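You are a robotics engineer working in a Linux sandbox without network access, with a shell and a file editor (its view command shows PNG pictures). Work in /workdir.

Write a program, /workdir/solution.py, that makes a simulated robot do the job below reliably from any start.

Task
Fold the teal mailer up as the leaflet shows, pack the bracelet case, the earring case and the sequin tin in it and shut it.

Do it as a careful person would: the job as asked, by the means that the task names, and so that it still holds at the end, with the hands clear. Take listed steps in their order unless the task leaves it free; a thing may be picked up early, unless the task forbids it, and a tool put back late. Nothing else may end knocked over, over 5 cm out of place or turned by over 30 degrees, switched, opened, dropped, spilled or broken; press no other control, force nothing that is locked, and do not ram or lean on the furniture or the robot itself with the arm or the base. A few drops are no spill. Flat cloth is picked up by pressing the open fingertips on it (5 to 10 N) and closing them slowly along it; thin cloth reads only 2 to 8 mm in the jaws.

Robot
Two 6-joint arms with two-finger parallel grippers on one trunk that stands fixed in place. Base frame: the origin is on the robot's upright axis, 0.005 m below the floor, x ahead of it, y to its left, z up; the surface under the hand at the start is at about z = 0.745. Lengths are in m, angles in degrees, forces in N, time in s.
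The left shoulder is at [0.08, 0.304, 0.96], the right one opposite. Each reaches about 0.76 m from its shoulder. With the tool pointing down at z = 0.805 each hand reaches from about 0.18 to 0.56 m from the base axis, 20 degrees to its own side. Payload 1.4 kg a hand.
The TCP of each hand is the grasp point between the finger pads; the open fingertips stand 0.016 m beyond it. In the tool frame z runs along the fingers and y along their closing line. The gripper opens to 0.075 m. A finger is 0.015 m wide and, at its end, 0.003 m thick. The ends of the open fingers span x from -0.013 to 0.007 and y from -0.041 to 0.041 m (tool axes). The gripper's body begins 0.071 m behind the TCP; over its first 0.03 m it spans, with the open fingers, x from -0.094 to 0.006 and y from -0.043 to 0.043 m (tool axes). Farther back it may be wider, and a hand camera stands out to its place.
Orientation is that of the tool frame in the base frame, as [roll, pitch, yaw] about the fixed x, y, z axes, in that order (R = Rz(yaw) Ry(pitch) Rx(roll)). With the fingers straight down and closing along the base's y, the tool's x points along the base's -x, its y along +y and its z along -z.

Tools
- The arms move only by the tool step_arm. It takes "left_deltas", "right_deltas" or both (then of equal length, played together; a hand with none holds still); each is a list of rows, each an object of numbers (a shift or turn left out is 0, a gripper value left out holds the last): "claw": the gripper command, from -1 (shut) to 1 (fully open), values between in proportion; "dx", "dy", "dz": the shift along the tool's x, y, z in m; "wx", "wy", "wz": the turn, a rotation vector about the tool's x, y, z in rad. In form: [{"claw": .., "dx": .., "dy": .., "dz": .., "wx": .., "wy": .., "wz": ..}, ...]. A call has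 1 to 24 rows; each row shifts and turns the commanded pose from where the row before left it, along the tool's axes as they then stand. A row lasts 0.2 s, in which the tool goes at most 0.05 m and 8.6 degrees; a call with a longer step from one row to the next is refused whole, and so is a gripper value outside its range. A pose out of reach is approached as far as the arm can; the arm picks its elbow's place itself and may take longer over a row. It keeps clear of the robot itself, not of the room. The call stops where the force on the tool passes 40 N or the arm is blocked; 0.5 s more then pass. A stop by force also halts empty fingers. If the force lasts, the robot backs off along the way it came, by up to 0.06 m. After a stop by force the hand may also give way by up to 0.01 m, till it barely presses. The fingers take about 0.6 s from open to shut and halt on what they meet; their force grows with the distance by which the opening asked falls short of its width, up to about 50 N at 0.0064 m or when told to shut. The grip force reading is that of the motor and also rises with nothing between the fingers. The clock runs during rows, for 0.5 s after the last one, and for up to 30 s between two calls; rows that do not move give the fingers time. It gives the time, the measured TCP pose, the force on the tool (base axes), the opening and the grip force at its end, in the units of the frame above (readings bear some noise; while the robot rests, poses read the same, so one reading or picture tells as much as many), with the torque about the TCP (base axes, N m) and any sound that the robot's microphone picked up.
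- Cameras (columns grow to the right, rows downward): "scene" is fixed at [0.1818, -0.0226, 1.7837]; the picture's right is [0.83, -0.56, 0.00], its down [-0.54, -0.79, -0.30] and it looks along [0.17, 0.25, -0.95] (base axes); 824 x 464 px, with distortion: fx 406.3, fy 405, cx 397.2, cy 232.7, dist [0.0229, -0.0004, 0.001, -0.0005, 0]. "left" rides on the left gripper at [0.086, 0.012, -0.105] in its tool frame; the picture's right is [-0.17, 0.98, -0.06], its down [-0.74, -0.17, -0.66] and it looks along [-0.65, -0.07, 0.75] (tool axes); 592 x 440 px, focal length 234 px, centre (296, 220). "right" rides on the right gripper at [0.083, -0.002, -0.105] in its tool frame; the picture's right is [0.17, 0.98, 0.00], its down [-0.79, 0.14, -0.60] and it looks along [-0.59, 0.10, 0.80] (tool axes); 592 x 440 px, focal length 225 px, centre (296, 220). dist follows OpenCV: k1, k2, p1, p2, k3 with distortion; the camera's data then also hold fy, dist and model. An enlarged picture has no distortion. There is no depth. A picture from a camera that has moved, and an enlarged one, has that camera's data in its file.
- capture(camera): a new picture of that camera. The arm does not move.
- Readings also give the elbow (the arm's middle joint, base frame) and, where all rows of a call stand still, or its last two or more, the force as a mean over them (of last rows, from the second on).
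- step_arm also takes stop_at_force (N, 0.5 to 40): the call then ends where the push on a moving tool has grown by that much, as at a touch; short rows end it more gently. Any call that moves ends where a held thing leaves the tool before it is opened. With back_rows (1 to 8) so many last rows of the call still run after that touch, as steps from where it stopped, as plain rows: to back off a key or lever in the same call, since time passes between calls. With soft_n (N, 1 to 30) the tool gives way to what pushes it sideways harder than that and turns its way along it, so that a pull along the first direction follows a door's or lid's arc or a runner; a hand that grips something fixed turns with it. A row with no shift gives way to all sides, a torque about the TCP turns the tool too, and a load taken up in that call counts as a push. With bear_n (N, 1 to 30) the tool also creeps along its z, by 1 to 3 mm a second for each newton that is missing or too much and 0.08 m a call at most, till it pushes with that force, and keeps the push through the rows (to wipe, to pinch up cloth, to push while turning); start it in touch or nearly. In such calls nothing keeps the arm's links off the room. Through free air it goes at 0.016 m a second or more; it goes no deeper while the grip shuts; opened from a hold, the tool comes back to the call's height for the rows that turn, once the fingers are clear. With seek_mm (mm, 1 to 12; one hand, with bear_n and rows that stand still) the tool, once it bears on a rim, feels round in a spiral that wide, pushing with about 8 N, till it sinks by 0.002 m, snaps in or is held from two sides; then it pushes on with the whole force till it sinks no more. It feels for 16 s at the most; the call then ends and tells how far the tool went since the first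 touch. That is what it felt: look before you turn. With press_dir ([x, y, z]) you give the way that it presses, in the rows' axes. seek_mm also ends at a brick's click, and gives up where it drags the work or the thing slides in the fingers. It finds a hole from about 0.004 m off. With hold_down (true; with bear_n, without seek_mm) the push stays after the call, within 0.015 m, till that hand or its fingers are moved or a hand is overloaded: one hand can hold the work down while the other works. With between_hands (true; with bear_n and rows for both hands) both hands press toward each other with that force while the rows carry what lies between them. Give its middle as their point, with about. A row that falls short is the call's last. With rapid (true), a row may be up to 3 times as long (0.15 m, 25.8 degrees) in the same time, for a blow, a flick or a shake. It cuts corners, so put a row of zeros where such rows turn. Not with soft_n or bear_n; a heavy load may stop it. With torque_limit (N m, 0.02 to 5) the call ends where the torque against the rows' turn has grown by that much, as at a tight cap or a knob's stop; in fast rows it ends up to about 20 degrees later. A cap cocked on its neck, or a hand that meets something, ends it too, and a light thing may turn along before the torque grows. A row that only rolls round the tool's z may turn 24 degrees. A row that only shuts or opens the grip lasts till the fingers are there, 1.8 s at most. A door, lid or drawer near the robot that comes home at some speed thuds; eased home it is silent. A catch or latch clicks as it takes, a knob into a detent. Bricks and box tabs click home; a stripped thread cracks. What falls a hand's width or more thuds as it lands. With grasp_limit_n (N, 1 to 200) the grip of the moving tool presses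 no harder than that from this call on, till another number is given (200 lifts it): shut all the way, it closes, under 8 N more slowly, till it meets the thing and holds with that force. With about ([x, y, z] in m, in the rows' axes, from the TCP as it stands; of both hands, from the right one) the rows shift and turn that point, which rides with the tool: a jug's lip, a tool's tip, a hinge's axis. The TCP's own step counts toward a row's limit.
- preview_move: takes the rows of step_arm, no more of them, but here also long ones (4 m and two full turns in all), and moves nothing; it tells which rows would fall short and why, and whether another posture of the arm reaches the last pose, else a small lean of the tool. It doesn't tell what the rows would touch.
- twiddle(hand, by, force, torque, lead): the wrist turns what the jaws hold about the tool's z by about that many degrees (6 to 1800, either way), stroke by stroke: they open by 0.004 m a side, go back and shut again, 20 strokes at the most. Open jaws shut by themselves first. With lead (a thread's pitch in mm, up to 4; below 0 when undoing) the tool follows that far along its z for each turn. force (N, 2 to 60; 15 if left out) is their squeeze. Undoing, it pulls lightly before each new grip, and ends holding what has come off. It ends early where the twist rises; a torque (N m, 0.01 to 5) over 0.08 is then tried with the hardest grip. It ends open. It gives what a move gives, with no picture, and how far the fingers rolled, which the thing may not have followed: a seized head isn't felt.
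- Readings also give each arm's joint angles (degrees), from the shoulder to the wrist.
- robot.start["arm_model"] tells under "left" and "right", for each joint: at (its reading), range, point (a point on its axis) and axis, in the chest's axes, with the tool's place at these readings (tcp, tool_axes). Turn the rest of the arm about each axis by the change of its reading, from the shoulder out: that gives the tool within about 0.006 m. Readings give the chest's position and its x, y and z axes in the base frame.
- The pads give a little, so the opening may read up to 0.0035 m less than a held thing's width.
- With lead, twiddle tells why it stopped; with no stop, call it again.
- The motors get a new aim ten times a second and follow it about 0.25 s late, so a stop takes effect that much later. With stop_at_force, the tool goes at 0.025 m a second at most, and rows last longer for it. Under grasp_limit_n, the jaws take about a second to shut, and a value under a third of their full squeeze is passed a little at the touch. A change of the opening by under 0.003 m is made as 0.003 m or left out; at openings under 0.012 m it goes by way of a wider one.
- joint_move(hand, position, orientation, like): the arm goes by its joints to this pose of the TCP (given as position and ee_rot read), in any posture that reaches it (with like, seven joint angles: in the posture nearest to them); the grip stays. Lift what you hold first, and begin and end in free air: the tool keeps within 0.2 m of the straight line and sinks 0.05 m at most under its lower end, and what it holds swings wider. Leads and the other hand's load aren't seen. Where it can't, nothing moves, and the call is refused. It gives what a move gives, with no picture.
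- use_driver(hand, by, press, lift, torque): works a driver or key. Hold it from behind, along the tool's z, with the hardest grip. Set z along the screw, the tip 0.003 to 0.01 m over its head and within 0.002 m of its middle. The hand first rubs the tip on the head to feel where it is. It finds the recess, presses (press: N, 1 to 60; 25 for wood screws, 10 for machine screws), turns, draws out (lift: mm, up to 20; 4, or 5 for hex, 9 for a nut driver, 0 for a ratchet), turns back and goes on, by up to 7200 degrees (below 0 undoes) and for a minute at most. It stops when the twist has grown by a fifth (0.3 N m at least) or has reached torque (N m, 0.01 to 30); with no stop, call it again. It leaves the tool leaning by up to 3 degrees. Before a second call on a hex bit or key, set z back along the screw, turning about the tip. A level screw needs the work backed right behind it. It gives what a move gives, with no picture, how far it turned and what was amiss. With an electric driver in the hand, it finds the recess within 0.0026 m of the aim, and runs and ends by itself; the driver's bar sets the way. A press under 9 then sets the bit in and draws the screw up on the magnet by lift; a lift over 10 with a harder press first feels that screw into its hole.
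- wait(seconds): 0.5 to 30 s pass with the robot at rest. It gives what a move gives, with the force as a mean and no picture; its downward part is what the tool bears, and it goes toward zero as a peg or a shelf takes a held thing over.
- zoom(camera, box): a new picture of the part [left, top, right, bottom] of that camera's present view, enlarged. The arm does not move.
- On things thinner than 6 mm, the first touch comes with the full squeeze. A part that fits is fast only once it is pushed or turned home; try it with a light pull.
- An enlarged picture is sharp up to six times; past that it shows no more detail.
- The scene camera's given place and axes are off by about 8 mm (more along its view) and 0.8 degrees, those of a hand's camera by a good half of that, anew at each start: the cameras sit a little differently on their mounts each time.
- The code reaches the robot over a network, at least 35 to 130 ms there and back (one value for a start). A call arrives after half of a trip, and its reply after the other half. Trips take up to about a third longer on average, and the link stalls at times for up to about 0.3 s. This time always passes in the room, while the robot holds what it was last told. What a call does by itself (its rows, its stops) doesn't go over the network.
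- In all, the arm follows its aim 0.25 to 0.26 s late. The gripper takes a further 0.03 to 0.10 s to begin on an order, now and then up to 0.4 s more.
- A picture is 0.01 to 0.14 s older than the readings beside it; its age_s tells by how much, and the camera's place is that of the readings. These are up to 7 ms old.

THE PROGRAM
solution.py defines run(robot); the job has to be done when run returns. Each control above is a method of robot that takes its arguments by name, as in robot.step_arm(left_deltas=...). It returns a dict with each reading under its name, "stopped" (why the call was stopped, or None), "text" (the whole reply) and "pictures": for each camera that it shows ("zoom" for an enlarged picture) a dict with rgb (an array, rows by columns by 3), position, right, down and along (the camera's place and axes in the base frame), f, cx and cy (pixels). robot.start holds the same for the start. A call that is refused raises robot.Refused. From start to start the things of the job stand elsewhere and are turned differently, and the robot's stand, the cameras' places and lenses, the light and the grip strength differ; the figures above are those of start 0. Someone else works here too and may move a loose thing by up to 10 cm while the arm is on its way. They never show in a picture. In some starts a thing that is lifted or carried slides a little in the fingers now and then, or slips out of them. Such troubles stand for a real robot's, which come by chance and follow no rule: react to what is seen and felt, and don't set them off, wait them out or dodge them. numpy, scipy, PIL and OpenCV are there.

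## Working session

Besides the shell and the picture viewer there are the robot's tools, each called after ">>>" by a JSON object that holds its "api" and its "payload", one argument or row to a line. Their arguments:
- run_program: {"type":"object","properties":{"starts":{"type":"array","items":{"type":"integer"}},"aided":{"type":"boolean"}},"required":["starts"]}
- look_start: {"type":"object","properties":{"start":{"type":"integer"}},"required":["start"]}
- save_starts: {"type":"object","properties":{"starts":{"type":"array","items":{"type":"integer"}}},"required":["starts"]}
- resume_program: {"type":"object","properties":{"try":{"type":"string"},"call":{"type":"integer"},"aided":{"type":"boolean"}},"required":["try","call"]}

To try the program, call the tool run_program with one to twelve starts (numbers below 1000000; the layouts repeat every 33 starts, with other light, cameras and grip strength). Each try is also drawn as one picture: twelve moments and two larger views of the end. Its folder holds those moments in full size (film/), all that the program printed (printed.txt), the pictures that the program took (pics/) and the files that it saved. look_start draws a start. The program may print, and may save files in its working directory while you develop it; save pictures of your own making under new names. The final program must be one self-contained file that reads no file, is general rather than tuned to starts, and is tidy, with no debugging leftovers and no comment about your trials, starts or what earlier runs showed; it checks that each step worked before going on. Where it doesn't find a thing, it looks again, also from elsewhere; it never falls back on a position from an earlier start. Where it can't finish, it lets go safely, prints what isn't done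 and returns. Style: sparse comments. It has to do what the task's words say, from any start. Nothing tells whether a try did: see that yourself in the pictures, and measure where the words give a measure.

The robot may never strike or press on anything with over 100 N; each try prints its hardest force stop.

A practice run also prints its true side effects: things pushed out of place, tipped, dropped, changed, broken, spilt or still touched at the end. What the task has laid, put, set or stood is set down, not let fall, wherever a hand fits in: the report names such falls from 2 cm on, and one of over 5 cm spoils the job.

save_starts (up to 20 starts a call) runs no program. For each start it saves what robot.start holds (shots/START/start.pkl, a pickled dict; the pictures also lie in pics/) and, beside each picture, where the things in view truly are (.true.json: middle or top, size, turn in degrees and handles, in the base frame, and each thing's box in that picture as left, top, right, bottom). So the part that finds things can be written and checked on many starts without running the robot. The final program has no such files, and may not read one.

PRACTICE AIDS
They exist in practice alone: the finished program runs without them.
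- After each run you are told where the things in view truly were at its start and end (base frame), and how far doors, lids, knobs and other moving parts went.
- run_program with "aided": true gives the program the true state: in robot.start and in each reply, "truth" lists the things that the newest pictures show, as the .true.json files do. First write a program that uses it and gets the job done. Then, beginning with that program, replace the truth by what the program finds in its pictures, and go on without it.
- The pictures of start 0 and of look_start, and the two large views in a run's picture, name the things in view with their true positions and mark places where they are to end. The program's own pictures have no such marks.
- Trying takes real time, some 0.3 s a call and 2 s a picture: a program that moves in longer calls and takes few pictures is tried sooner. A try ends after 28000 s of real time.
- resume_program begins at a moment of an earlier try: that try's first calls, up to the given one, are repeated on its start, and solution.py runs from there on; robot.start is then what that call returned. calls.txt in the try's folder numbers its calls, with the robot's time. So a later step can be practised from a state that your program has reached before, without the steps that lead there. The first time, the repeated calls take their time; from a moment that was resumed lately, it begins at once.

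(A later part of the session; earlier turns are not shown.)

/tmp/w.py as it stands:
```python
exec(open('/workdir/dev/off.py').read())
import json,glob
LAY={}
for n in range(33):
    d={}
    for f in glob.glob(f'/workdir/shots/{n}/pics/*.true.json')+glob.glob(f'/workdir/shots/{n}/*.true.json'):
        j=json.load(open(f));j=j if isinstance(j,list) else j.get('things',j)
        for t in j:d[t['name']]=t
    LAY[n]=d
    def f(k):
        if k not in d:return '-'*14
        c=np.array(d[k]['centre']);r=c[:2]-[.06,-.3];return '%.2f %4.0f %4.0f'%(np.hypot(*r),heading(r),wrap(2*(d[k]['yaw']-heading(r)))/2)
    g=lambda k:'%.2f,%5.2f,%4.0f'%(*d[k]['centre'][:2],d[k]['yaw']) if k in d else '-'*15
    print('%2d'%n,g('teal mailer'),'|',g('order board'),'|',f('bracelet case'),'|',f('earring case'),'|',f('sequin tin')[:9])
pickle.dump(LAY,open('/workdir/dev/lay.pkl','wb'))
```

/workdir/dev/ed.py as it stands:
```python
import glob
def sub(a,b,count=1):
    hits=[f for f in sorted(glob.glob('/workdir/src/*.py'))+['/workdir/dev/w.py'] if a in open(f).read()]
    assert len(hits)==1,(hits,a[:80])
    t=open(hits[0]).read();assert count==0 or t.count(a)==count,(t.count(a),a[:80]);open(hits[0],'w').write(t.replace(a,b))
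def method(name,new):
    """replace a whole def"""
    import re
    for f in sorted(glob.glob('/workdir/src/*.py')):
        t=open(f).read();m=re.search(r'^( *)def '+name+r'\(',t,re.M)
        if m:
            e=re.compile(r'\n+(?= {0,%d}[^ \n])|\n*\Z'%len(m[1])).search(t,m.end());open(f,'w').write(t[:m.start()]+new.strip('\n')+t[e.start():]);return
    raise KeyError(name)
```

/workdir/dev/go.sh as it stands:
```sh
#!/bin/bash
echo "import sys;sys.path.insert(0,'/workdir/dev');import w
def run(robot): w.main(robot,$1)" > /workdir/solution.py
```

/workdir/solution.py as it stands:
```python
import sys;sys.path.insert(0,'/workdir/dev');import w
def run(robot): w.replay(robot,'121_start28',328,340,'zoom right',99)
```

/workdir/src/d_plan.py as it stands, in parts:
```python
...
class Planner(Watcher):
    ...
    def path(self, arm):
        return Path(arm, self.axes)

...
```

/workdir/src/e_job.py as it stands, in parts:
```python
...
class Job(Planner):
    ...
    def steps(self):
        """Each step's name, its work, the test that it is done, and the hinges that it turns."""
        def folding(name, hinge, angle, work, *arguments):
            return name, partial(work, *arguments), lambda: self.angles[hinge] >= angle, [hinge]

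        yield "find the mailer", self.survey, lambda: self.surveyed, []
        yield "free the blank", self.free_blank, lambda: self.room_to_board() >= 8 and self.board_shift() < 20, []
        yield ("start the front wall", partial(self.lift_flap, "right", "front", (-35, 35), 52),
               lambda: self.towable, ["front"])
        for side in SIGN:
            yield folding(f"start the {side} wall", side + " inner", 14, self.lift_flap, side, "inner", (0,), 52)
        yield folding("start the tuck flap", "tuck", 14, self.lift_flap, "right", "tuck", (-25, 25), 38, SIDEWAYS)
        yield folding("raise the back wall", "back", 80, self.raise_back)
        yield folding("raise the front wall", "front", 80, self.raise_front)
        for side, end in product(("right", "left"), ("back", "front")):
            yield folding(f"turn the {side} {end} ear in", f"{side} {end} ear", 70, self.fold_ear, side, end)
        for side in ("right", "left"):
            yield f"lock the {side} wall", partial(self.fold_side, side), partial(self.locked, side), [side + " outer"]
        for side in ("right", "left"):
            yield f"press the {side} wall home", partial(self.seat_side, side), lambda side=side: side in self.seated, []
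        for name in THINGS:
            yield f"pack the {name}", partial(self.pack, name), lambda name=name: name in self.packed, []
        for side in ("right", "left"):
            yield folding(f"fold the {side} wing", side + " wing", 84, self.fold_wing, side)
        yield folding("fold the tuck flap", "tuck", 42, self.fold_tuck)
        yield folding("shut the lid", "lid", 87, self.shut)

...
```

```bash
cd /workdir && cut -c1-260 /tmp/all.txt; python3 - <<'E'
import sys;sys.path.insert(0,'/workdir/dev')
from ed import *
sub('''            yield f"press the {side} wall home", partial(self.seat_side, side), lambda side=side: side in self.seated, []''','''            yield (f"press the {side} wall home", partial(self.seat_side, side),
                   lambda side=side: side in self.seated, [])''')
E
bash dev/go.sh "STOP=False,NUDGE=True"
```

```text
start 0 [12] 4355>27 L389,230,-50 25 r 32 [ 0 16 5] r: ease-0@[0] room8@[4,24] l: [16] grasp l 0,16 [17] grasp l 0,16 [18] grasp l 0,16 
start 1 [16] grasp l 0,16 [17] grasp l 0,16 [18] grasp l 0,24 
start 2 [4] TL-10@30/30 [16] grasp r 0,16 [17] grasp r 0,16 [18] grasp r 0,16 
start 3 [16] grasp r 0,16 [17] grasp r 0,16 [18] grasp r 0,16 
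start 4 [2] TR-12@0/2 [8] 55797>26 L401,220,-131 37>25 L391,256,-121 29 r 50,0 [ 3 2 22] r: room2@[1,10] l: [9] 14816>69 L329,291,-67 BOARD+23 55 r 50,40 [34 16 0] r: ease-0@[0] l: [10] BOARD+20 [11] BOARD+0 [12] 8730>89 L325,176,-80 BOARD+24 110>72 L326,176,-
start 5 [16] grasp r 0,16 [17] grasp r 0,16 [18] grasp r 0,16 
start 6 [16] grasp r 1,4 [17] grasp r 0,16 [18] grasp r 0,16 
start 7 [16] grasp r 0,20 [17] grasp r 0,16 [18] grasp r 0,16 
start 8 [5] 953>30 L342,449,-92 [16] grasp l 0,20 [17] grasp l 0,16 [18] grasp l 0,16 
start 9 [16] grasp r 0,16 [17] grasp r 0,16 [18] grasp r 0,16 
start 10 [1] TR-52@0/5 [2] 17 r l,90,35,38 [ 0 10 0] l: ease1@[0] [8] BOARD+0 [9] BOARD-1 [16] grasp r 0,16 [17] grasp r 0,16 [18] grasp r 0,16 
start 11 [16] grasp l 3,28 [17] grasp l 0,16 [18] grasp l 0,16 
start 12 [4] FAIL Trouble(the L hand cannot reach [273.0,190.0,796.0]) solve:254<line:326<back:332<leave_front:390<tow:408<tow:41 
start 13 [5] TL-15@0/15 [6] TR-23@26/26 [16] grasp r 0,16 [17] grasp r 0,24 [18] grasp r 16,40 
start 14 [16] grasp l 0,16 [17] grasp l 0,16 [18] grasp l 0,24 
start 15 [16] grasp r 0,16 [17] grasp r 0,16 [18] grasp r 0,16 
start 16 [2] 993>25 L450,63,-64 16 r l,-90,-35,38 [4] TR-182@0/30 [16] grasp r 0,16 [17] grasp r 0,16 [18] grasp r 0,16 
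start 17 [2] 1208>38 L476,165,-80 28 r l,90,-35,38 [ 0 19 0] l: ease-1@[2] [16] grasp r 0,16 [17] grasp r 0,16 [18] grasp r 0,16 
start 18 [2] TR-76@0/5 [16] grasp r 0,16 [17] grasp r 0,16 [18] grasp r 0,24 
start 19 [5] 4536>21 L419,419,-67 [16] grasp r 0,16 [17] grasp r 0,16 [18] grasp r 0,16 
start 20 [16] grasp l 0,16 [17] grasp l 0,16 [18] grasp l 2,28 
start 21 [16] grasp r 0,16 [17] grasp r 0,16 [18] grasp r 1,24 
start 22 [12] [ 0 0 10] r: room6@[2,14] l: [16] grasp r 0,20 [17] grasp r 0,16 [18] grasp r 0,16 
start 23 [16] grasp r 0,16 [17] grasp r 0,16 [18] grasp r 0,16 
start 24 [16] grasp r 0,16 [17] grasp r 0,16 [18] grasp r 0,16 
start 25 [12] 1593>40 L356,245,-49 83>47 L341,245,-64 BOARD+10 43 r 32 [ 6 2 31] r: ease4@[3] room-1@[2,14] l: [16] grasp r 5,32 [17] grasp r 0,16 [18] grasp r 0,16 
start 26 [5] 2952>25 L391,407,-90 [16] grasp r 0,16 [17] grasp r 0,16 [18] grasp r 0,16 
start 27 [16] grasp r 0,16 [17] grasp r 0,16 [18] grasp r 0,16 
start 28 [2] TR-89@0/5 [5] 1178>24 L380,134,-80 [16] grasp r 0,16 [17] grasp r 0,16 [18] grasp r 0,16 
start 29 [16] grasp r 0,16 [17] grasp r 0,16 [18] grasp r 0,16 
start 30 [12] 728>40 L348,254,-60 38 r 32 [ 0 17 18] r: ease-0@[3] room3@[2,13] l: [16] grasp l 0,16 [17] grasp l 0,16 [18] grasp l 1,24 
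start 31 [16] grasp r 0,16 [17] grasp r 0,16 [18] grasp r 0,16 
start 32 [2] 231>46 L466,146,-84 36 r l,90,-35,38 [ 0 25 2] l: ease-2@[2] [16] grasp r 0,16 [17] grasp r 0,16 [18] grasp r 0,16 
```

>>> {"api": "run_program", "payload": {
  "starts": [63,61,103,33,35,36,38,39,40,41,54,43],
  "aided": true
}}

```text
start 63: the program ran to its end; ended at 1594 s after 863 calls; force stops 3, the hardest at 41 N; side effects: none; picture: runs/124_start63/film.png
truly, at the start (base frame, m): teal mailer middle [0.297, 0.36, 0.745], turned -70.0 degrees; bracelet case middle [0.388, -0.035, 0.761], turned 15.0 degrees; teal mailer inside top [0.3, 0.362, 0.746], turned -70.0 degrees; earring case middle [0.5, -0.006, 0.761], turned 77.0 degrees; sequin tin middle [0.568, 0.001, 0.761], turned 180.0 degrees; teal mailer front wall middle [0.21, 0.328, 0.745], turned to 0.0 degrees (shut 90.0, open 0.0); teal mailer back wall middle [0.384, 0.393, 0.745], turned to -0.0 degrees (shut 90.0, open 0.0); teal mailer left outer wall middle [0.251, 0.482, 0.745], turned to 0.0 degrees (shut 90.0, open 0.0); teal mailer right outer wall middle [0.342, 0.239, 0.745], turned to 0.0 degrees (shut 90.0, open 0.0); teal mailer left front ear middle [0.168, 0.443, 0.745], turned to -0.0 degrees (shut 90.0, open 0.0); teal mailer right front ear middle [0.253, 0.214, 0.745], turned to -0.0 degrees (shut 90.0, open 0.0); order board middle [0.478, -0.023, 0.748], turned 107.0 degrees; teal mailer left back ear middle [0.34, 0.507, 0.745], turned to 0.0 degrees (shut 90.0, open 0.0); teal mailer left wall top middle [0.239, 0.515, 0.745], turned to 0.0 degrees (shut 90.0, open 0.0); teal mailer right back ear middle [0.425, 0.278, 0.745], turned to 0.0 degrees (shut 90.0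, open 0.0); teal mailer right wall top middle [0.354, 0.206, 0.745], turned to 0.0 degrees (shut 90.0, open 0.0)
truly, at the end (base frame, m): teal mailer middle [0.378, 0.125, 0.745], turned -79.0 degrees; teal mailer right wall top middle [0.397, 0.032, 0.808], turned to 88.8 degrees (shut 90.0, open 0.0); teal mailer right front ear middle [0.363, 0.025, 0.775], turned to 89.5 degrees (shut 90.0, open 0.0); teal mailer right outer wall middle [0.397, 0.029, 0.776], turned to 89.6 degrees (shut 90.0, open 0.0); teal mailer right inner wall middle [0.396, 0.036, 0.777], turned to 90.5 degrees (shut 90.0, open 0.0); order board middle [0.478, -0.023, 0.748], turned 107.0 degrees; teal mailer right lid wing middle [0.395, 0.041, 0.782], turned to 93.2 degrees (shut 90.0, open 0.0); teal mailer left wall top middle [0.36, 0.219, 0.808], turned to 89.2 degrees (shut 90.0, open 0.0); teal mailer left outer wall middle [0.359, 0.222, 0.776], turned to 89.6 degrees (shut 90.0, open 0.0); teal mailer left front ear middle [0.326, 0.212, 0.775], turned to 89.5 degrees (shut 90.0, open 0.0); polishing cloth middle [0.368, 0.905, 0.761], its own corners [[0.399, 0.992, 0.744], [0.347, 0.987, 0.751], [0.368, 0.809, 0.744], [0.451, 0.913, 0.756]], 29% lying open; teal mailer left lid wing middle [0.362, 0.209, 0.782], turned to 94.0 degrees (shut 90.0, open 0.0)
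truly, parts that move: teal mailer front wall turns from 90 (shut) to 0 (open) degrees: 0 at the start, 0 to 150 on the way, 89.2 at the end; teal mailer back wall turns from 90 (shut) to 0 (open) degrees: -0 at the start, -0.7 to 160.2 on the way, 91.2 at the end; teal mailer left outer wall turns from 90 (shut) to 0 (open) degrees: 0 at the start, -0.1 to 90.4 on the way, 89.6 at the end; teal mailer right outer wall turns from 90 (shut) to 0 (open) degrees: 0 at the start, 0 to 90.4 on the way, 89.6 at the end; teal mailer left front ear turns from 90 (shut) to 0 (open) degrees: -0 at the start, -32.5 to 153.7 on the way, 89.5 at the end; teal mailer right front ear turns from 90 (shut) to 0 (open) degrees: -0 at the start, -32.5 to 154.8 on the way, 89.5 at the end; teal mailer left back ear turns from 90 (shut) to 0 (open) degrees: 0 at the start, -74.7 to 154.5 on the way, 89.6 at the end; teal mailer left wall top turns from 90 (shut) to 0 (open) degrees: 0 at the start, -1.2 to 103.2 on the way, 89.2 at the end
While trying to raise the back wall: stopped in row 2 (left hand): the force on the tool passed its limit at 40 N (the readings are from after the stop); the commanded pose is now the measured one.
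While trying to raise the back wall: an arm fell short.
While trying to raise the back wall: stopped in row 2 (left hand): the force on the tool passed its limit at 41 N (the readings are from after the stop); the commanded pose is now the measured one.
While trying to raise the back wall: stopped in row 2 (left hand): the force on the tool passed its limit at 40 N (the readings are from after the stop); the commanded pose is now the measured one.

start 61: the program ran to its end; ended at 1695 s after 935 calls; force stops 0; side effects: none; picture: runs/124_start61/film.png
truly, at the start (base frame, m): teal mailer middle [0.316, 0.206, 0.736], turned -80.0 degrees; bracelet case middle [0.527, -0.137, 0.752], turned -46.0 degrees; teal mailer inside top [0.32, 0.206, 0.738], turned -80.0 degrees; earring case middle [0.433, -0.16, 0.752], turned -152.0 degrees; sequin tin middle [0.345, -0.151, 0.752], turned -71.0 degrees; teal mailer right outer wall middle [0.339, 0.078, 0.736], turned to 0.0 degrees (shut 90.0, open 0.0); teal mailer front wall middle [0.225, 0.189, 0.736], turned to 0.0 degrees (shut 90.0, open 0.0); order board middle [0.448, -0.152, 0.739], turned -79.0 degrees; teal mailer right front ear middle [0.247, 0.069, 0.736], turned to -0.0 degrees (shut 90.0, open 0.0); teal mailer right wall top middle [0.345, 0.043, 0.736], turned to 0.0 degrees (shut 90.0, open 0.0); teal mailer right inner wall middle [0.351, 0.009, 0.736], turned to 0.0 degrees (shut 90.0, open 0.0); teal mailer back wall middle [0.408, 0.222, 0.736], turned to -0.0 degrees (shut 90.0, open 0.0); teal mailer right back ear middle [0.428, 0.101, 0.736], turned to 0.0 degrees (shut 90.0, open 0.0); teal mailer left outer wall middle [0.293, 0.334, 0.736], turned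 to 0.0 degrees (shut 90.0, open 0.0); teal mailer left front ear middle [0.204, 0.31, 0.736], turned to -0.0 degrees (shut 90.0, open 0.0); teal mailer left back ear middle [0.385, 0.342, 0.736], turned to 0.0 degrees (shut 90.0, open 0.0)
truly, at the end (base frame, m): teal mailer middle [0.411, 0.092, 0.736], turned -87.0 degrees; order board middle [0.451, -0.15, 0.739], turned -79.0 degrees; teal mailer right wall top middle [0.417, -0.003, 0.799], turned to 88.6 degrees (shut 90.0, open 0.0); teal mailer right front ear middle [0.382, -0.005, 0.767], turned to 89.5 degrees (shut 90.0, open 0.0); teal mailer right outer wall middle [0.417, -0.006, 0.768], turned to 89.6 degrees (shut 90.0, open 0.0); teal mailer right inner wall middle [0.417, 0.001, 0.768], turned to 90.8 degrees (shut 90.0, open 0.0); teal mailer right lid wing middle [0.416, 0.007, 0.773], turned to 93.3 degrees (shut 90.0, open 0.0); teal mailer lid middle [0.412, 0.092, 0.797], turned to 91.0 degrees (shut 90.0, open 0.0); teal mailer front wall middle [0.349, 0.088, 0.767], turned to 89.2 degrees (shut 90.0, open 0.0); teal mailer left wall top middle [0.406, 0.187, 0.799], turned to 89.0 degrees (shut 90.0, open 0.0); teal mailer tuck flap middle [0.352, 0.089, 0.766], turned to 88.6 degrees (shut 90.0, open 0.0); teal mailer left front ear middle [0.371, 0.185, 0.767], turned to 89.5 degrees (shut 90.0, open 0.0)
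truly, parts that move: teal mailer right outer wall turns from 90 (shut) to 0 (open) degrees: 0 at the start, -0.1 to 90.4 on the way, 89.6 at the end; teal mailer front wall turns from 90 (shut) to 0 (open) degrees: 0 at the start, 0 to 150 on the way, 89.2 at the end; teal mailer right front ear turns from 90 (shut) to 0 (open) degrees: -0 at the start, -32.1 to 154.9 on the way, 89.5 at the end; teal mailer right wall top turns from 90 (shut) to 0 (open) degrees: 0 at the start, -0.3 to 98.9 on the way, 88.6 at the end; teal mailer right inner wall turns from 90 (shut) to 0 (open) degrees: 0 at the start, -0.1 to 111 on the way, 90.8 at the end; teal mailer back wall turns from 90 (shut) to 0 (open) degrees: -0 at the start, -0.1 to 153.5 on the way, 91.2 at the end; teal mailer right back ear turns from 90 (shut) to 0 (open) degrees: 0 at the start, -52.8 to 160.8 on the way, 89.6 at the end; teal mailer left outer wall turns from 90 (shut) to 0 (open) degrees: 0 at the start, -0.1 to 90.4 on the way, 89.6 at the end
While trying to start the left wall: the fingers do not catch the flap.
While trying to start the left wall: the fingers do not catch the flap.
While trying to start the left wall: the fingers do not catch the flap.
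While trying to start the left wall: the fingers do not catch the flap.
While trying to start the left wall: the fingers do not catch the flap.

start 103: the program ran to its end; ended at 1581 s after 854 calls; force stops 0; side effects: none; picture: runs/124_start103/film.png
truly, at the start (base frame, m): teal mailer middle [0.431, 0.388, 0.744], turned -49.0 degrees; bracelet case middle [0.592, -0.025, 0.76], turned -60.0 degrees; teal mailer inside top [0.434, 0.391, 0.746], turned -49.0 degrees; earring case middle [0.513, 0.022, 0.76], turned 76.0 degrees; sequin tin middle [0.443, 0.087, 0.76], turned 46.0 degrees; teal mailer left front ear middle [0.281, 0.419, 0.744], turned to -0.0 degrees (shut 90.0, open 0.0); teal mailer front wall middle [0.361, 0.327, 0.744], turned to 0.0 degrees (shut 90.0, open 0.0); teal mailer left outer wall middle [0.345, 0.486, 0.744], turned to 0.0 degrees (shut 90.0, open 0.0); teal mailer right front ear middle [0.443, 0.236, 0.744], turned to -0.0 degrees (shut 90.0, open 0.0); teal mailer left wall top middle [0.322, 0.512, 0.744], turned to 0.0 degrees (shut 90.0, open 0.0); teal mailer left inner wall middle [0.299, 0.538, 0.744], turned to 0.0 degrees (shut 90.0, open 0.0); teal mailer right outer wall middle [0.517, 0.291, 0.744], turned to 0.0 degrees (shut 90.0, open 0.0); teal mailer left back ear middle [0.419, 0.541, 0.744], turned to 0.0 degrees (shut 90.0, open 0.0); teal mailer back wall middle [0.501, 0.45, 0.744], turned to -0.0 degrees (shut 90.0, open 0.0); teal mailer right wall top middle [0.54, 0.265, 0.744], turned to 0.0 degrees (shut 90.0, open 0.0); teal mailer right inner wall middle [0.563, 0.239, 0.744], turned to 0.0 degrees (shut 90.0, open 0.0)
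truly, at the end (base frame, m): teal mailer middle [0.35, 0.224, 0.744], turned -69.0 degrees; teal mailer left wall top middle [0.316, 0.313, 0.807], turned to 90.9 degrees (shut 90.0, open 0.0); teal mailer left outer wall middle [0.315, 0.316, 0.776], turned to 89.6 degrees (shut 90.0, open 0.0); teal mailer left inner wall middle [0.317, 0.31, 0.776], turned to 88.5 degrees (shut 90.0, open 0.0); teal mailer left lid wing middle [0.32, 0.304, 0.782], turned to 93.3 degrees (shut 90.0, open 0.0); teal mailer left front ear middle [0.284, 0.301, 0.775], turned to 89.5 degrees (shut 90.0, open 0.0); teal mailer lid middle [0.35, 0.224, 0.805], turned to 91.0 degrees (shut 90.0, open 0.0); teal mailer back wall middle [0.406, 0.246, 0.776], turned to 91.2 degrees (shut 90.0, open 0.0); teal mailer tuck flap middle [0.294, 0.203, 0.775], turned to 88.6 degrees (shut 90.0, open 0.0); teal mailer front wall middle [0.292, 0.202, 0.776], turned to 89.2 degrees (shut 90.0, open 0.0); polishing cloth middle [0.495, 0.881, 0.76], its own corners [[0.534, 0.964, 0.743], [0.482, 0.963, 0.751], [0.488, 0.785, 0.743], [0.579, 0.882, 0.756]], 29% lying open
truly, parts that move: teal mailer left front ear turns from 90 (shut) to 0 (open) degrees: -0 at the start, -37.1 to 157.5 on the way, 89.5 at the end; teal mailer front wall turns from 90 (shut) to 0 (open) degrees: 0 at the start, 0 to 151.3 on the way, 89.2 at the end; teal mailer left outer wall turns from 90 (shut) to 0 (open) degrees: 0 at the start, -0.1 to 90.4 on the way, 89.6 at the end; teal mailer right front ear turns from 90 (shut) to 0 (open) degrees: -0 at the start, -37.1 to 152 on the way, 89.5 at the end; teal mailer left wall top turns from 90 (shut) to 0 (open) degrees: 0 at the start, -1 to 101 on the way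, 90.9 at the end; teal mailer left inner wall turns from 90 (shut) to 0 (open) degrees: 0 at the start, -1 to 102 on the way, 88.5 at the end; teal mailer right outer wall turns from 90 (shut) to 0 (open) degrees: 0 at the start, 0 to 90.4 on the way, 89.6 at the end; teal mailer left back ear turns from 90 (shut) to 0 (open) degrees: 0 at the start, -53.5 to 156.5 on the way, 89.6 at the end
While trying to turn the right front ear in: stopped in row 3 (right hand): the held thing left the tool; the commanded pose is now the measured one.

start 33: the program ran to its end; ended at 1478 s after 769 calls; force stops 0; side effects: none; picture: runs/124_start33/film.png
truly, at the start (base frame, m): teal mailer middle [0.313, 0.252, 0.746], turned -47.0 degrees; bracelet case middle [0.46, -0.031, 0.762], turned 32.0 degrees; teal mailer inside top [0.316, 0.255, 0.748], turned -47.0 degrees; earring case middle [0.335, -0.006, 0.762], turned -83.0 degrees; sequin tin middle [0.271, -0.007, 0.762], turned 52.0 degrees; teal mailer left outer wall middle [0.224, 0.347, 0.746], turned to 0.0 degrees (shut 90.0, open 0.0); teal mailer front wall middle [0.245, 0.188, 0.746], turned to 0.0 degrees (shut 90.0, open 0.0); teal mailer back wall middle [0.381, 0.316, 0.746], turned to -0.0 degrees (shut 90.0, open 0.0); order board middle [0.38, -0.026, 0.749], turned -93.0 degrees; teal mailer left front ear middle [0.162, 0.278, 0.746], turned to -0.0 degrees (shut 90.0, open 0.0); teal mailer left wall top middle [0.2, 0.372, 0.746], turned to 0.0 degrees (shut 90.0, open 0.0); teal mailer right front ear middle [0.33, 0.1, 0.746], turned to -0.0 degrees (shut 90.0, open 0.0); teal mailer left back ear middle [0.296, 0.404, 0.746], turned to 0.0 degrees (shut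 90.0, open 0.0); teal mailer left inner wall middle [0.177, 0.397, 0.746], turned to 0.0 degrees (shut 90.0, open 0.0); teal mailer right outer wall middle [0.402, 0.157, 0.746], turned to 0.0 degrees (shut 90.0, open 0.0); teal mailer right back ear middle [0.464, 0.225, 0.746], turned to 0.0 degrees (shut 90.0, open 0.0)
truly, at the end (base frame, m): teal mailer middle [0.367, 0.157, 0.746], turned -74.0 degrees; teal mailer left wall top middle [0.34, 0.248, 0.809], turned to 89.2 degrees (shut 90.0, open 0.0); teal mailer left outer wall middle [0.339, 0.251, 0.778], turned to 89.6 degrees (shut 90.0, open 0.0); teal mailer left lid wing middle [0.343, 0.239, 0.784], turned to 93.4 degrees (shut 90.0, open 0.0); teal mailer left front ear middle [0.307, 0.238, 0.777], turned to 89.5 degrees (shut 90.0, open 0.0); order board middle [0.381, -0.026, 0.749], turned -93.0 degrees; polishing cloth middle [0.386, 0.869, 0.762], its own corners [[0.427, 0.951, 0.745], [0.375, 0.951, 0.752], [0.376, 0.773, 0.745], [0.47, 0.867, 0.758]], 29% lying open; teal mailer right front ear middle [0.361, 0.056, 0.777], turned to 89.5 degrees (shut 90.0, open 0.0); teal mailer right wall top middle [0.394, 0.066, 0.809], turned to 88.8 degrees (shut 90.0, open 0.0); teal mailer right outer wall middle [0.395, 0.062, 0.778], turned to 89.6 degrees (shut 90.0, open 0.0); teal mailer lid middle [0.368, 0.157, 0.807], turned to 91.0 degrees (shut 90.0, open 0.0); teal mailer right inner wall middle [0.393, 0.069, 0.778], turned to 90.6 degrees (shut 90.0, open 0.0); teal mailer right lid wing middle [0.392, 0.075, 0.784], turned to 94.0 degrees (shut 90.0, open 0.0)
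truly, parts that move: teal mailer left outer wall turns from 90 (shut) to 0 (open) degrees: 0 at the start, -0.1 to 90.4 on the way, 89.6 at the end; teal mailer front wall turns from 90 (shut) to 0 (open) degrees: 0 at the start, 0 to 153.2 on the way, 89.2 at the end; teal mailer back wall turns from 90 (shut) to 0 (open) degrees: -0 at the start, -0 to 159.9 on the way, 91.2 at the end; teal mailer left front ear turns from 90 (shut) to 0 (open) degrees: -0 at the start, -44.1 to 152.3 on the way, 89.5 at the end; teal mailer left wall top turns from 90 (shut) to 0 (open) degrees: 0 at the start, -0.6 to 98.3 on the way, 89.2 at the end; teal mailer right front ear turns from 90 (shut) to 0 (open) degrees: -0 at the start, -44.1 to 153.7 on the way, 89.5 at the end; teal mailer left back ear turns from 90 (shut) to 0 (open) degrees: 0 at the start, -73.9 to 153.7 on the way, 89.6 at the end; teal mailer left inner wall turns from 90 (shut) to 0 (open) degrees: 0 at the start, -0.3 to 111.2 on the way, 90.2 at the end
While trying to start the left wall: an arm fell short.

start 35: the program ran to its end; ended at 1506 s after 793 calls; force stops 0; side effects: none; picture: runs/124_start35/film.png
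truly, at the start (base frame, m): teal mailer middle [0.468, 0.107, 0.748], turned -176.0 degrees; bracelet case middle [0.423, -0.353, 0.764], turned 69.0 degrees; teal mailer inside top [0.469, 0.103, 0.749], turned -176.0 degrees; earring case middle [0.375, -0.254, 0.764], turned 15.0 degrees; sequin tin middle [0.321, -0.17, 0.764], turned 84.0 degrees; teal mailer right outer wall middle [0.339, 0.098, 0.748], turned to 0.0 degrees (shut 90.0, open 0.0); teal mailer right wall top middle [0.304, 0.095, 0.748], turned to 0.0 degrees (shut 90.0, open 0.0); teal mailer right inner wall middle [0.27, 0.093, 0.748], turned to 0.0 degrees (shut 90.0, open 0.0); teal mailer right front ear middle [0.34, 0.19, 0.748], turned to -0.0 degrees (shut 90.0, open 0.0); teal mailer right back ear middle [0.353, 0.007, 0.748], turned to 0.0 degrees (shut 90.0, open 0.0); teal mailer front wall middle [0.462, 0.2, 0.748], turned to 0.0 degrees (shut 90.0, open 0.0); teal mailer right lid wing middle [0.372, -0.086, 0.748], turned to 0.0 degrees (shut 90.0, open 0.0); teal mailer back wall middle [0.475, 0.014, 0.748], turned to -0.0 degrees (shut 90.0, open 0.0); order board middle [0.377, -0.287, 0.751], turned -145.0 degrees; teal mailer tuck flap middle [0.488, -0.164, 0.748], turned to -0.0 degrees (shut 90.0, open 0.0); teal mailer lid middle [0.482, -0.077, 0.748], turned to 0.0 degrees (shut 90.0, open 0.0)
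truly, at the end (base frame, m): teal mailer middle [0.43, 0.068, 0.748], turned -86.0 degrees; order board middle [0.378, -0.294, 0.751], turned -145.0 degrees; teal mailer left wall top middle [0.423, 0.163, 0.811], turned to 88.9 degrees (shut 90.0, open 0.0); polishing cloth middle [0.698, 0.539, 0.764], its own corners [[0.767, 0.599, 0.747], [0.719, 0.619, 0.754], [0.651, 0.454, 0.747], [0.774, 0.505, 0.759]], 29% lying open
truly, parts that move: teal mailer right outer wall turns from 90 (shut) to 0 (open) degrees: 0 at the start, -0.1 to 90.5 on the way, 89.6 at the end; teal mailer right wall top turns from 90 (shut) to 0 (open) degrees: 0 at the start, -0.1 to 105.5 on the way, 87.8 at the end; teal mailer right inner wall turns from 90 (shut) to 0 (open) degrees: 0 at the start, -2.7 to 123.2 on the way, 91.6 at the end; teal mailer right front ear turns from 90 (shut) to 0 (open) degrees: -0 at the start, -27.1 to 154.2 on the way, 89.5 at the end; teal mailer right back ear turns from 90 (shut) to 0 (open) degrees: 0 at the start, -46.9 to 154.8 on the way, 89.5 at the end; teal mailer front wall turns from 90 (shut) to 0 (open) degrees: 0 at the start, 0 to 148.2 on the way, 89.2 at the end; teal mailer right lid wing turns from 90 (shut) to 0 (open) degrees: 0 at the start, 0 to 172 on the way, 93.4 at the end; teal mailer back wall turns from 90 (shut) to 0 (open) degrees: -0 at the start, -0 to 151.9 on the way, 91.2 at the end
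While trying to start the left wall: the fingers do not catch the flap.
While trying to start the left wall: the fingers do not catch the flap.

start 36: the program ran to its end; ended at 1371 s after 731 calls; force stops 0; side effects: none; picture: runs/124_start36/film.png
truly, at the start (base frame, m): teal mailer middle [0.441, 0.228, 0.747], turned -104.0 degrees; bracelet case middle [0.57, -0.175, 0.763], turned 155.0 degrees; teal mailer inside top [0.445, 0.227, 0.749], turned -104.0 degrees; earring case middle [0.453, -0.131, 0.763], turned -142.0 degrees; sequin tin middle [0.361, -0.133, 0.763], turned 45.0 degrees; teal mailer right front ear middle [0.323, 0.131, 0.747], turned to -0.0 degrees (shut 90.0, open 0.0); teal mailer front wall middle [0.351, 0.25, 0.747], turned to 0.0 degrees (shut 90.0, open 0.0); teal mailer right outer wall middle [0.41, 0.102, 0.747], turned to 0.0 degrees (shut 90.0, open 0.0); teal mailer right wall top middle [0.402, 0.068, 0.747], turned to 0.0 degrees (shut 90.0, open 0.0); teal mailer right inner wall middle [0.394, 0.034, 0.747], turned to 0.0 degrees (shut 90.0, open 0.0); teal mailer left front ear middle [0.38, 0.369, 0.747], turned to -0.0 degrees (shut 90.0, open 0.0); teal mailer right back ear middle [0.501, 0.088, 0.747], turned to 0.0 degrees (shut 90.0, open 0.0); teal mailer back wall middle [0.531, 0.206, 0.747], turned to -0.0 degrees (shut 90.0, open 0.0); teal mailer left outer wall middle [0.471, 0.355, 0.747], turned to 0.0 degrees (shut 90.0, open 0.0); teal mailer left wall top middle [0.479, 0.388, 0.747], turned to 0.0 degrees (shut 90.0, open 0.0); teal mailer left back ear middle [0.559, 0.326, 0.747], turned to 0.0 degrees (shut 90.0, open 0.0)
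truly, at the end (base frame, m): order board middle [0.485, -0.15, 0.75], turned -95.0 degrees; teal mailer right wall top middle [0.424, -0.033, 0.81], turned to 89.4 degrees (shut 90.0, open 0.0); teal mailer right front ear middle [0.39, -0.037, 0.778], turned to 89.5 degrees (shut 90.0, open 0.0); teal mailer right outer wall middle [0.425, -0.037, 0.779], turned to 89.6 degrees (shut 90.0, open 0.0); teal mailer right inner wall middle [0.424, -0.03, 0.779], turned to 90.0 degrees (shut 90.0, open 0.0); teal mailer right lid wing middle [0.424, -0.024, 0.784], turned to 93.3 degrees (shut 90.0, open 0.0); teal mailer front wall middle [0.354, 0.055, 0.778], turned to 89.2 degrees (shut 90.0, open 0.0); teal mailer tuck flap middle [0.357, 0.056, 0.777], turned to 88.6 degrees (shut 90.0, open 0.0); teal mailer lid middle [0.415, 0.061, 0.808], turned to 91.0 degrees (shut 90.0, open 0.0); polishing cloth middle [0.601, 0.75, 0.763], its own corners [[0.652, 0.827, 0.746], [0.6, 0.833, 0.753], [0.58, 0.656, 0.746], [0.684, 0.738, 0.759]], 29% lying open
truly, parts that move: teal mailer right front ear turns from 90 (shut) to 0 (open) degrees: -0 at the start, -48.8 to 153.3 on the way, 89.5 at the end; teal mailer front wall turns from 90 (shut) to 0 (open) degrees: 0 at the start, 0 to 154.4 on the way, 89.2 at the end; teal mailer right outer wall turns from 90 (shut) to 0 (open) degrees: 0 at the start, -0.1 to 90.4 on the way, 89.6 at the end; teal mailer right wall top turns from 90 (shut) to 0 (open) degrees: 0 at the start, -1.2 to 102.3 on the way, 89.4 at the end; teal mailer right inner wall turns from 90 (shut) to 0 (open) degrees: 0 at the start, -3.7 to 111.1 on the way, 90 at the end; teal mailer left front ear turns from 90 (shut) to 0 (open) degrees: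 -0 at the start, -48.8 to 151.3 on the way, 89.5 at the end; teal mailer right back ear turns from 90 (shut) to 0 (open) degrees: 0 at the start, -65.3 to 158.1 on the way, 89.6 at the end; teal mailer back wall turns from 90 (shut) to 0 (open) degrees: -0 at the start, -0.2 to 157.3 on the way, 91.2 at the end

start 38: the program ran to its end; ended at 1369 s after 748 calls; force stops 0; side effects: none; picture: runs/124_start38/film.png
truly, at the start (base frame, m): teal mailer middle [0.438, 0.118, 0.737], turned -114.0 degrees; bracelet case middle [0.47, -0.264, 0.753], turned 171.0 degrees; teal mailer inside top [0.442, 0.116, 0.739], turned -114.0 degrees; earring case middle [0.352, -0.247, 0.753], turned -33.0 degrees; sequin tin middle [0.288, -0.221, 0.753], turned 109.0 degrees; teal mailer right front ear middle [0.304, 0.044, 0.737], turned to -0.0 degrees (shut 90.0, open 0.0); teal mailer front wall middle [0.353, 0.156, 0.737], turned to 0.0 degrees (shut 90.0, open 0.0); teal mailer right outer wall middle [0.384, -0.001, 0.737], turned to 0.0 degrees (shut 90.0, open 0.0); teal mailer right wall top middle [0.37, -0.032, 0.737], turned to 0.0 degrees (shut 90.0, open 0.0); teal mailer right inner wall middle [0.356, -0.064, 0.737], turned to 0.0 degrees (shut 90.0, open 0.0); order board middle [0.381, -0.24, 0.74], turned -98.0 degrees; teal mailer left front ear middle [0.405, 0.267, 0.737], turned to -0.0 degrees (shut 90.0, open 0.0); teal mailer right back ear middle [0.471, -0.032, 0.737], turned to 0.0 degrees (shut 90.0, open 0.0); teal mailer back wall middle [0.523, 0.079, 0.737], turned to -0.0 degrees (shut 90.0, open 0.0); teal mailer left outer wall middle [0.492, 0.236, 0.737], turned to 0.0 degrees (shut 90.0, open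 0.0); teal mailer left wall top middle [0.506, 0.268, 0.737], turned to 0.0 degrees (shut 90.0, open 0.0)
truly, at the end (base frame, m): teal mailer middle [0.434, 0.071, 0.737], turned -87.0 degrees; order board middle [0.382, -0.24, 0.74], turned -98.0 degrees; teal mailer right wall top middle [0.439, -0.024, 0.8], turned to 85.3 degrees (shut 90.0, open 0.0); teal mailer right front ear middle [0.405, -0.026, 0.768], turned to 89.5 degrees (shut 90.0, open 0.0); teal mailer left wall top middle [0.428, 0.166, 0.8], turned to 88.5 degrees (shut 90.0, open 0.0); teal mailer right outer wall middle [0.439, -0.028, 0.769], turned to 89.6 degrees (shut 90.0, open 0.0); polishing cloth middle [0.695, 0.611, 0.753], its own corners [[0.762, 0.675, 0.736], [0.713, 0.693, 0.743], [0.654, 0.524, 0.736], [0.775, 0.58, 0.748]], 29% lying open
truly, parts that move: teal mailer right front ear turns from 90 (shut) to 0 (open) degrees: -0 at the start, -39.9 to 154.8 on the way, 89.5 at the end; teal mailer front wall turns from 90 (shut) to 0 (open) degrees: 0 at the start, 0 to 152 on the way, 89.2 at the end; teal mailer right outer wall turns from 90 (shut) to 0 (open) degrees: 0 at the start, 0 to 90.5 on the way, 89.6 at the end; teal mailer right wall top turns from 90 (shut) to 0 (open) degrees: 0 at the start, -0.2 to 94.2 on the way, 85.3 at the end; teal mailer right inner wall turns from 90 (shut) to 0 (open) degrees: 0 at the start, 0 to 122.4 on the way, 94.1 at the end; teal mailer left front ear turns from 90 (shut) to 0 (open) degrees: -0 at the start, -39.9 to 156.7 on the way, 89.5 at the end; teal mailer right back ear turns from 90 (shut) to 0 (open) degrees: 0 at the start, -45 to 154.7 on the way, 89.5 at the end; teal mailer back wall turns from 90 (shut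) to 0 (open) degrees: -0 at the start, -0.1 to 151.5 on the way, 91.2 at the end

start 39: the program ran to its end; ended at 1609 s after 873 calls; force stops 1, the hardest at 40 N; side effects: none; picture: runs/124_start39/film.png
truly, at the start (base frame, m): teal mailer middle [0.407, 0.087, 0.748], turned -100.0 degrees; bracelet case middle [0.309, -0.118, 0.765], turned 21.0 degrees; teal mailer inside top [0.411, 0.086, 0.749], turned -100.0 degrees; earring case middle [0.409, -0.137, 0.765], turned -26.0 degrees; sequin tin middle [0.497, -0.183, 0.765], turned -108.0 degrees; teal mailer front wall middle [0.316, 0.104, 0.748], turned to 0.0 degrees (shut 90.0, open 0.0); teal mailer right front ear middle [0.295, -0.017, 0.748], turned to -0.0 degrees (shut 90.0, open 0.0); order board middle [0.384, -0.146, 0.752], turned 69.0 degrees; teal mailer right outer wall middle [0.384, -0.041, 0.748], turned to 0.0 degrees (shut 90.0, open 0.0); teal mailer right inner wall middle [0.371, -0.109, 0.748], turned to -0.0 degrees (shut 90.0, open 0.0); teal mailer left front ear middle [0.339, 0.224, 0.748], turned to -0.0 degrees (shut 90.0, open 0.0); teal mailer right wall top middle [0.377, -0.075, 0.748], turned to -0.0 degrees (shut 90.0, open 0.0); teal mailer left outer wall middle [0.431, 0.215, 0.748], turned to -0.0 degrees (shut 90.0, open 0.0); teal mailer back wall middle [0.499, 0.07, 0.748], turned to 0.0 degrees (shut 90.0, open 0.0); teal mailer right back ear middle [0.475, -0.05, 0.748], turned to 0.0 degrees (shut 90.0, open 0.0); teal mailer left wall top middle [0.437, 0.249, 0.748], turned to -0.0 degrees (shut 90.0, open 0.0)
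truly, at the end (base frame, m): teal mailer middle [0.405, 0.116, 0.748], turned -83.0 degrees; order board middle [0.381, -0.14, 0.751], turned 72.0 degrees; polishing cloth middle [0.538, 0.767, 0.764], its own corners [[0.591, 0.843, 0.747], [0.539, 0.851, 0.754], [0.515, 0.673, 0.747], [0.621, 0.753, 0.759]], 29% lying open; teal mailer right wall top middle [0.417, 0.021, 0.811], turned to 88.2 degrees (shut 90.0, open 0.0); teal mailer right front ear middle [0.383, 0.017, 0.778], turned to 89.5 degrees (shut 90.0, open 0.0); teal mailer left wall top middle [0.393, 0.21, 0.811], turned to 88.7 degrees (shut 90.0, open 0.0); teal mailer right outer wall middle [0.418, 0.018, 0.78], turned to 89.6 degrees (shut 90.0, open 0.0); teal mailer left outer wall middle [0.393, 0.213, 0.78], turned to 89.6 degrees (shut 90.0, open 0.0); teal mailer right inner wall middle [0.417, 0.025, 0.78], turned to 91.1 degrees (shut 90.0, open 0.0); teal mailer left front ear middle [0.359, 0.206, 0.778], turned to 89.5 degrees (shut 90.0, open 0.0); teal mailer right lid wing middle [0.416, 0.031, 0.785], turned to 93.7 degrees (shut 90.0, open 0.0); teal mailer left lid wing middle [0.395, 0.201, 0.785], turned to 93.7 degrees (shut 90.0, open 0.0)
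truly, parts that move: teal mailer front wall turns from 90 (shut) to 0 (open) degrees: 0 at the start, 0 to 147.3 on the way, 89.2 at the end; teal mailer right front ear turns from 90 (shut) to 0 (open) degrees: -0 at the start, -23.6 to 154 on the way, 89.5 at the end; teal mailer right outer wall turns from 90 (shut) to 0 (open) degrees: 0 at the start, 0 to 90.5 on the way, 89.6 at the end; teal mailer right inner wall turns from 90 (shut) to 0 (open) degrees: -0 at the start, -0.1 to 122.8 on the way, 91.1 at the end; teal mailer left front ear turns from 90 (shut) to 0 (open) degrees: -0 at the start, -23.6 to 154 on the way, 89.5 at the end; teal mailer right wall top turns from 90 (shut) to 0 (open) degrees: -0 at the start, -0.7 to 100.3 on the way, 88.2 at the end; teal mailer left outer wall turns from 90 (shut) to 0 (open) degrees: -0 at the start, -0.1 to 90.4 on the way, 89.6 at the end; teal mailer back wall turns from 90 (shut) to 0 (open) degrees: 0 at the start, -0.2 to 155.5 on the way, 91.2 at the end
While trying to start the front wall: stopped in row 3 (left hand): the force on the tool passed its limit at 40 N (the readings are from after the stop); the commanded pose is now the measured one.
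While trying to pack the bracelet case: the bracelet case is not in the jaws.

start 40: the program ran to its end; ended at 1555 s after 841 calls; force stops 0; side effects: none; picture: runs/124_start40/film.png
truly, at the start (base frame, m): teal mailer middle [0.391, 0.213, 0.735], turned -75.0 degrees; bracelet case middle [0.577, -0.14, 0.751], turned -32.0 degrees; teal mailer inside top [0.395, 0.214, 0.737], turned -75.0 degrees; earring case middle [0.465, -0.141, 0.751], turned -67.0 degrees; sequin tin middle [0.374, -0.126, 0.751], turned 77.0 degrees; teal mailer front wall middle [0.301, 0.189, 0.735], turned to 0.0 degrees (shut 90.0, open 0.0); teal mailer right front ear middle [0.333, 0.071, 0.735], turned to -0.0 degrees (shut 90.0, open 0.0); order board middle [0.486, -0.13, 0.738], turned -105.0 degrees; teal mailer right outer wall middle [0.424, 0.087, 0.735], turned to 0.0 degrees (shut 90.0, open 0.0); teal mailer right inner wall middle [0.442, 0.02, 0.735], turned to 0.0 degrees (shut 90.0, open 0.0); teal mailer right wall top middle [0.433, 0.053, 0.735], turned to 0.0 degrees (shut 90.0, open 0.0); teal mailer left front ear middle [0.271, 0.308, 0.735], turned to -0.0 degrees (shut 90.0, open 0.0); teal mailer back wall middle [0.481, 0.237, 0.735], turned to -0.0 degrees (shut 90.0, open 0.0); teal mailer left outer wall middle [0.357, 0.338, 0.735], turned to 0.0 degrees (shut 90.0, open 0.0); teal mailer right back ear middle [0.511, 0.118, 0.735], turned to 0.0 degrees (shut 90.0, open 0.0); teal mailer left wall top middle [0.348, 0.372, 0.735], turned to 0.0 degrees (shut 90.0, open 0.0)
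truly, at the end (base frame, m): teal mailer middle [0.364, 0.112, 0.735], turned -81.0 degrees; order board middle [0.487, -0.129, 0.738], turned -105.0 degrees; teal mailer right wall top middle [0.378, 0.018, 0.798], turned to 88.4 degrees (shut 90.0, open 0.0); teal mailer right front ear middle [0.344, 0.013, 0.766], turned to 89.5 degrees (shut 90.0, open 0.0); teal mailer right outer wall middle [0.379, 0.015, 0.767], turned to 89.6 degrees (shut 90.0, open 0.0); teal mailer right inner wall middle [0.378, 0.022, 0.767], turned to 90.9 degrees (shut 90.0, open 0.0); teal mailer right lid wing middle [0.377, 0.028, 0.772], turned to 93.3 degrees (shut 90.0, open 0.0); teal mailer left wall top middle [0.35, 0.206, 0.798], turned to 89.4 degrees (shut 90.0, open 0.0); teal mailer left outer wall middle [0.349, 0.21, 0.767], turned to 89.6 degrees (shut 90.0, open 0.0); teal mailer left front ear middle [0.316, 0.201, 0.766], turned to 89.5 degrees (shut 90.0, open 0.0); teal mailer left inner wall middle [0.351, 0.203, 0.767], turned to 89.9 degrees (shut 90.0, open 0.0); teal mailer left lid wing middle [0.352, 0.197, 0.772], turned to 93.1 degrees (shut 90.0, open 0.0)
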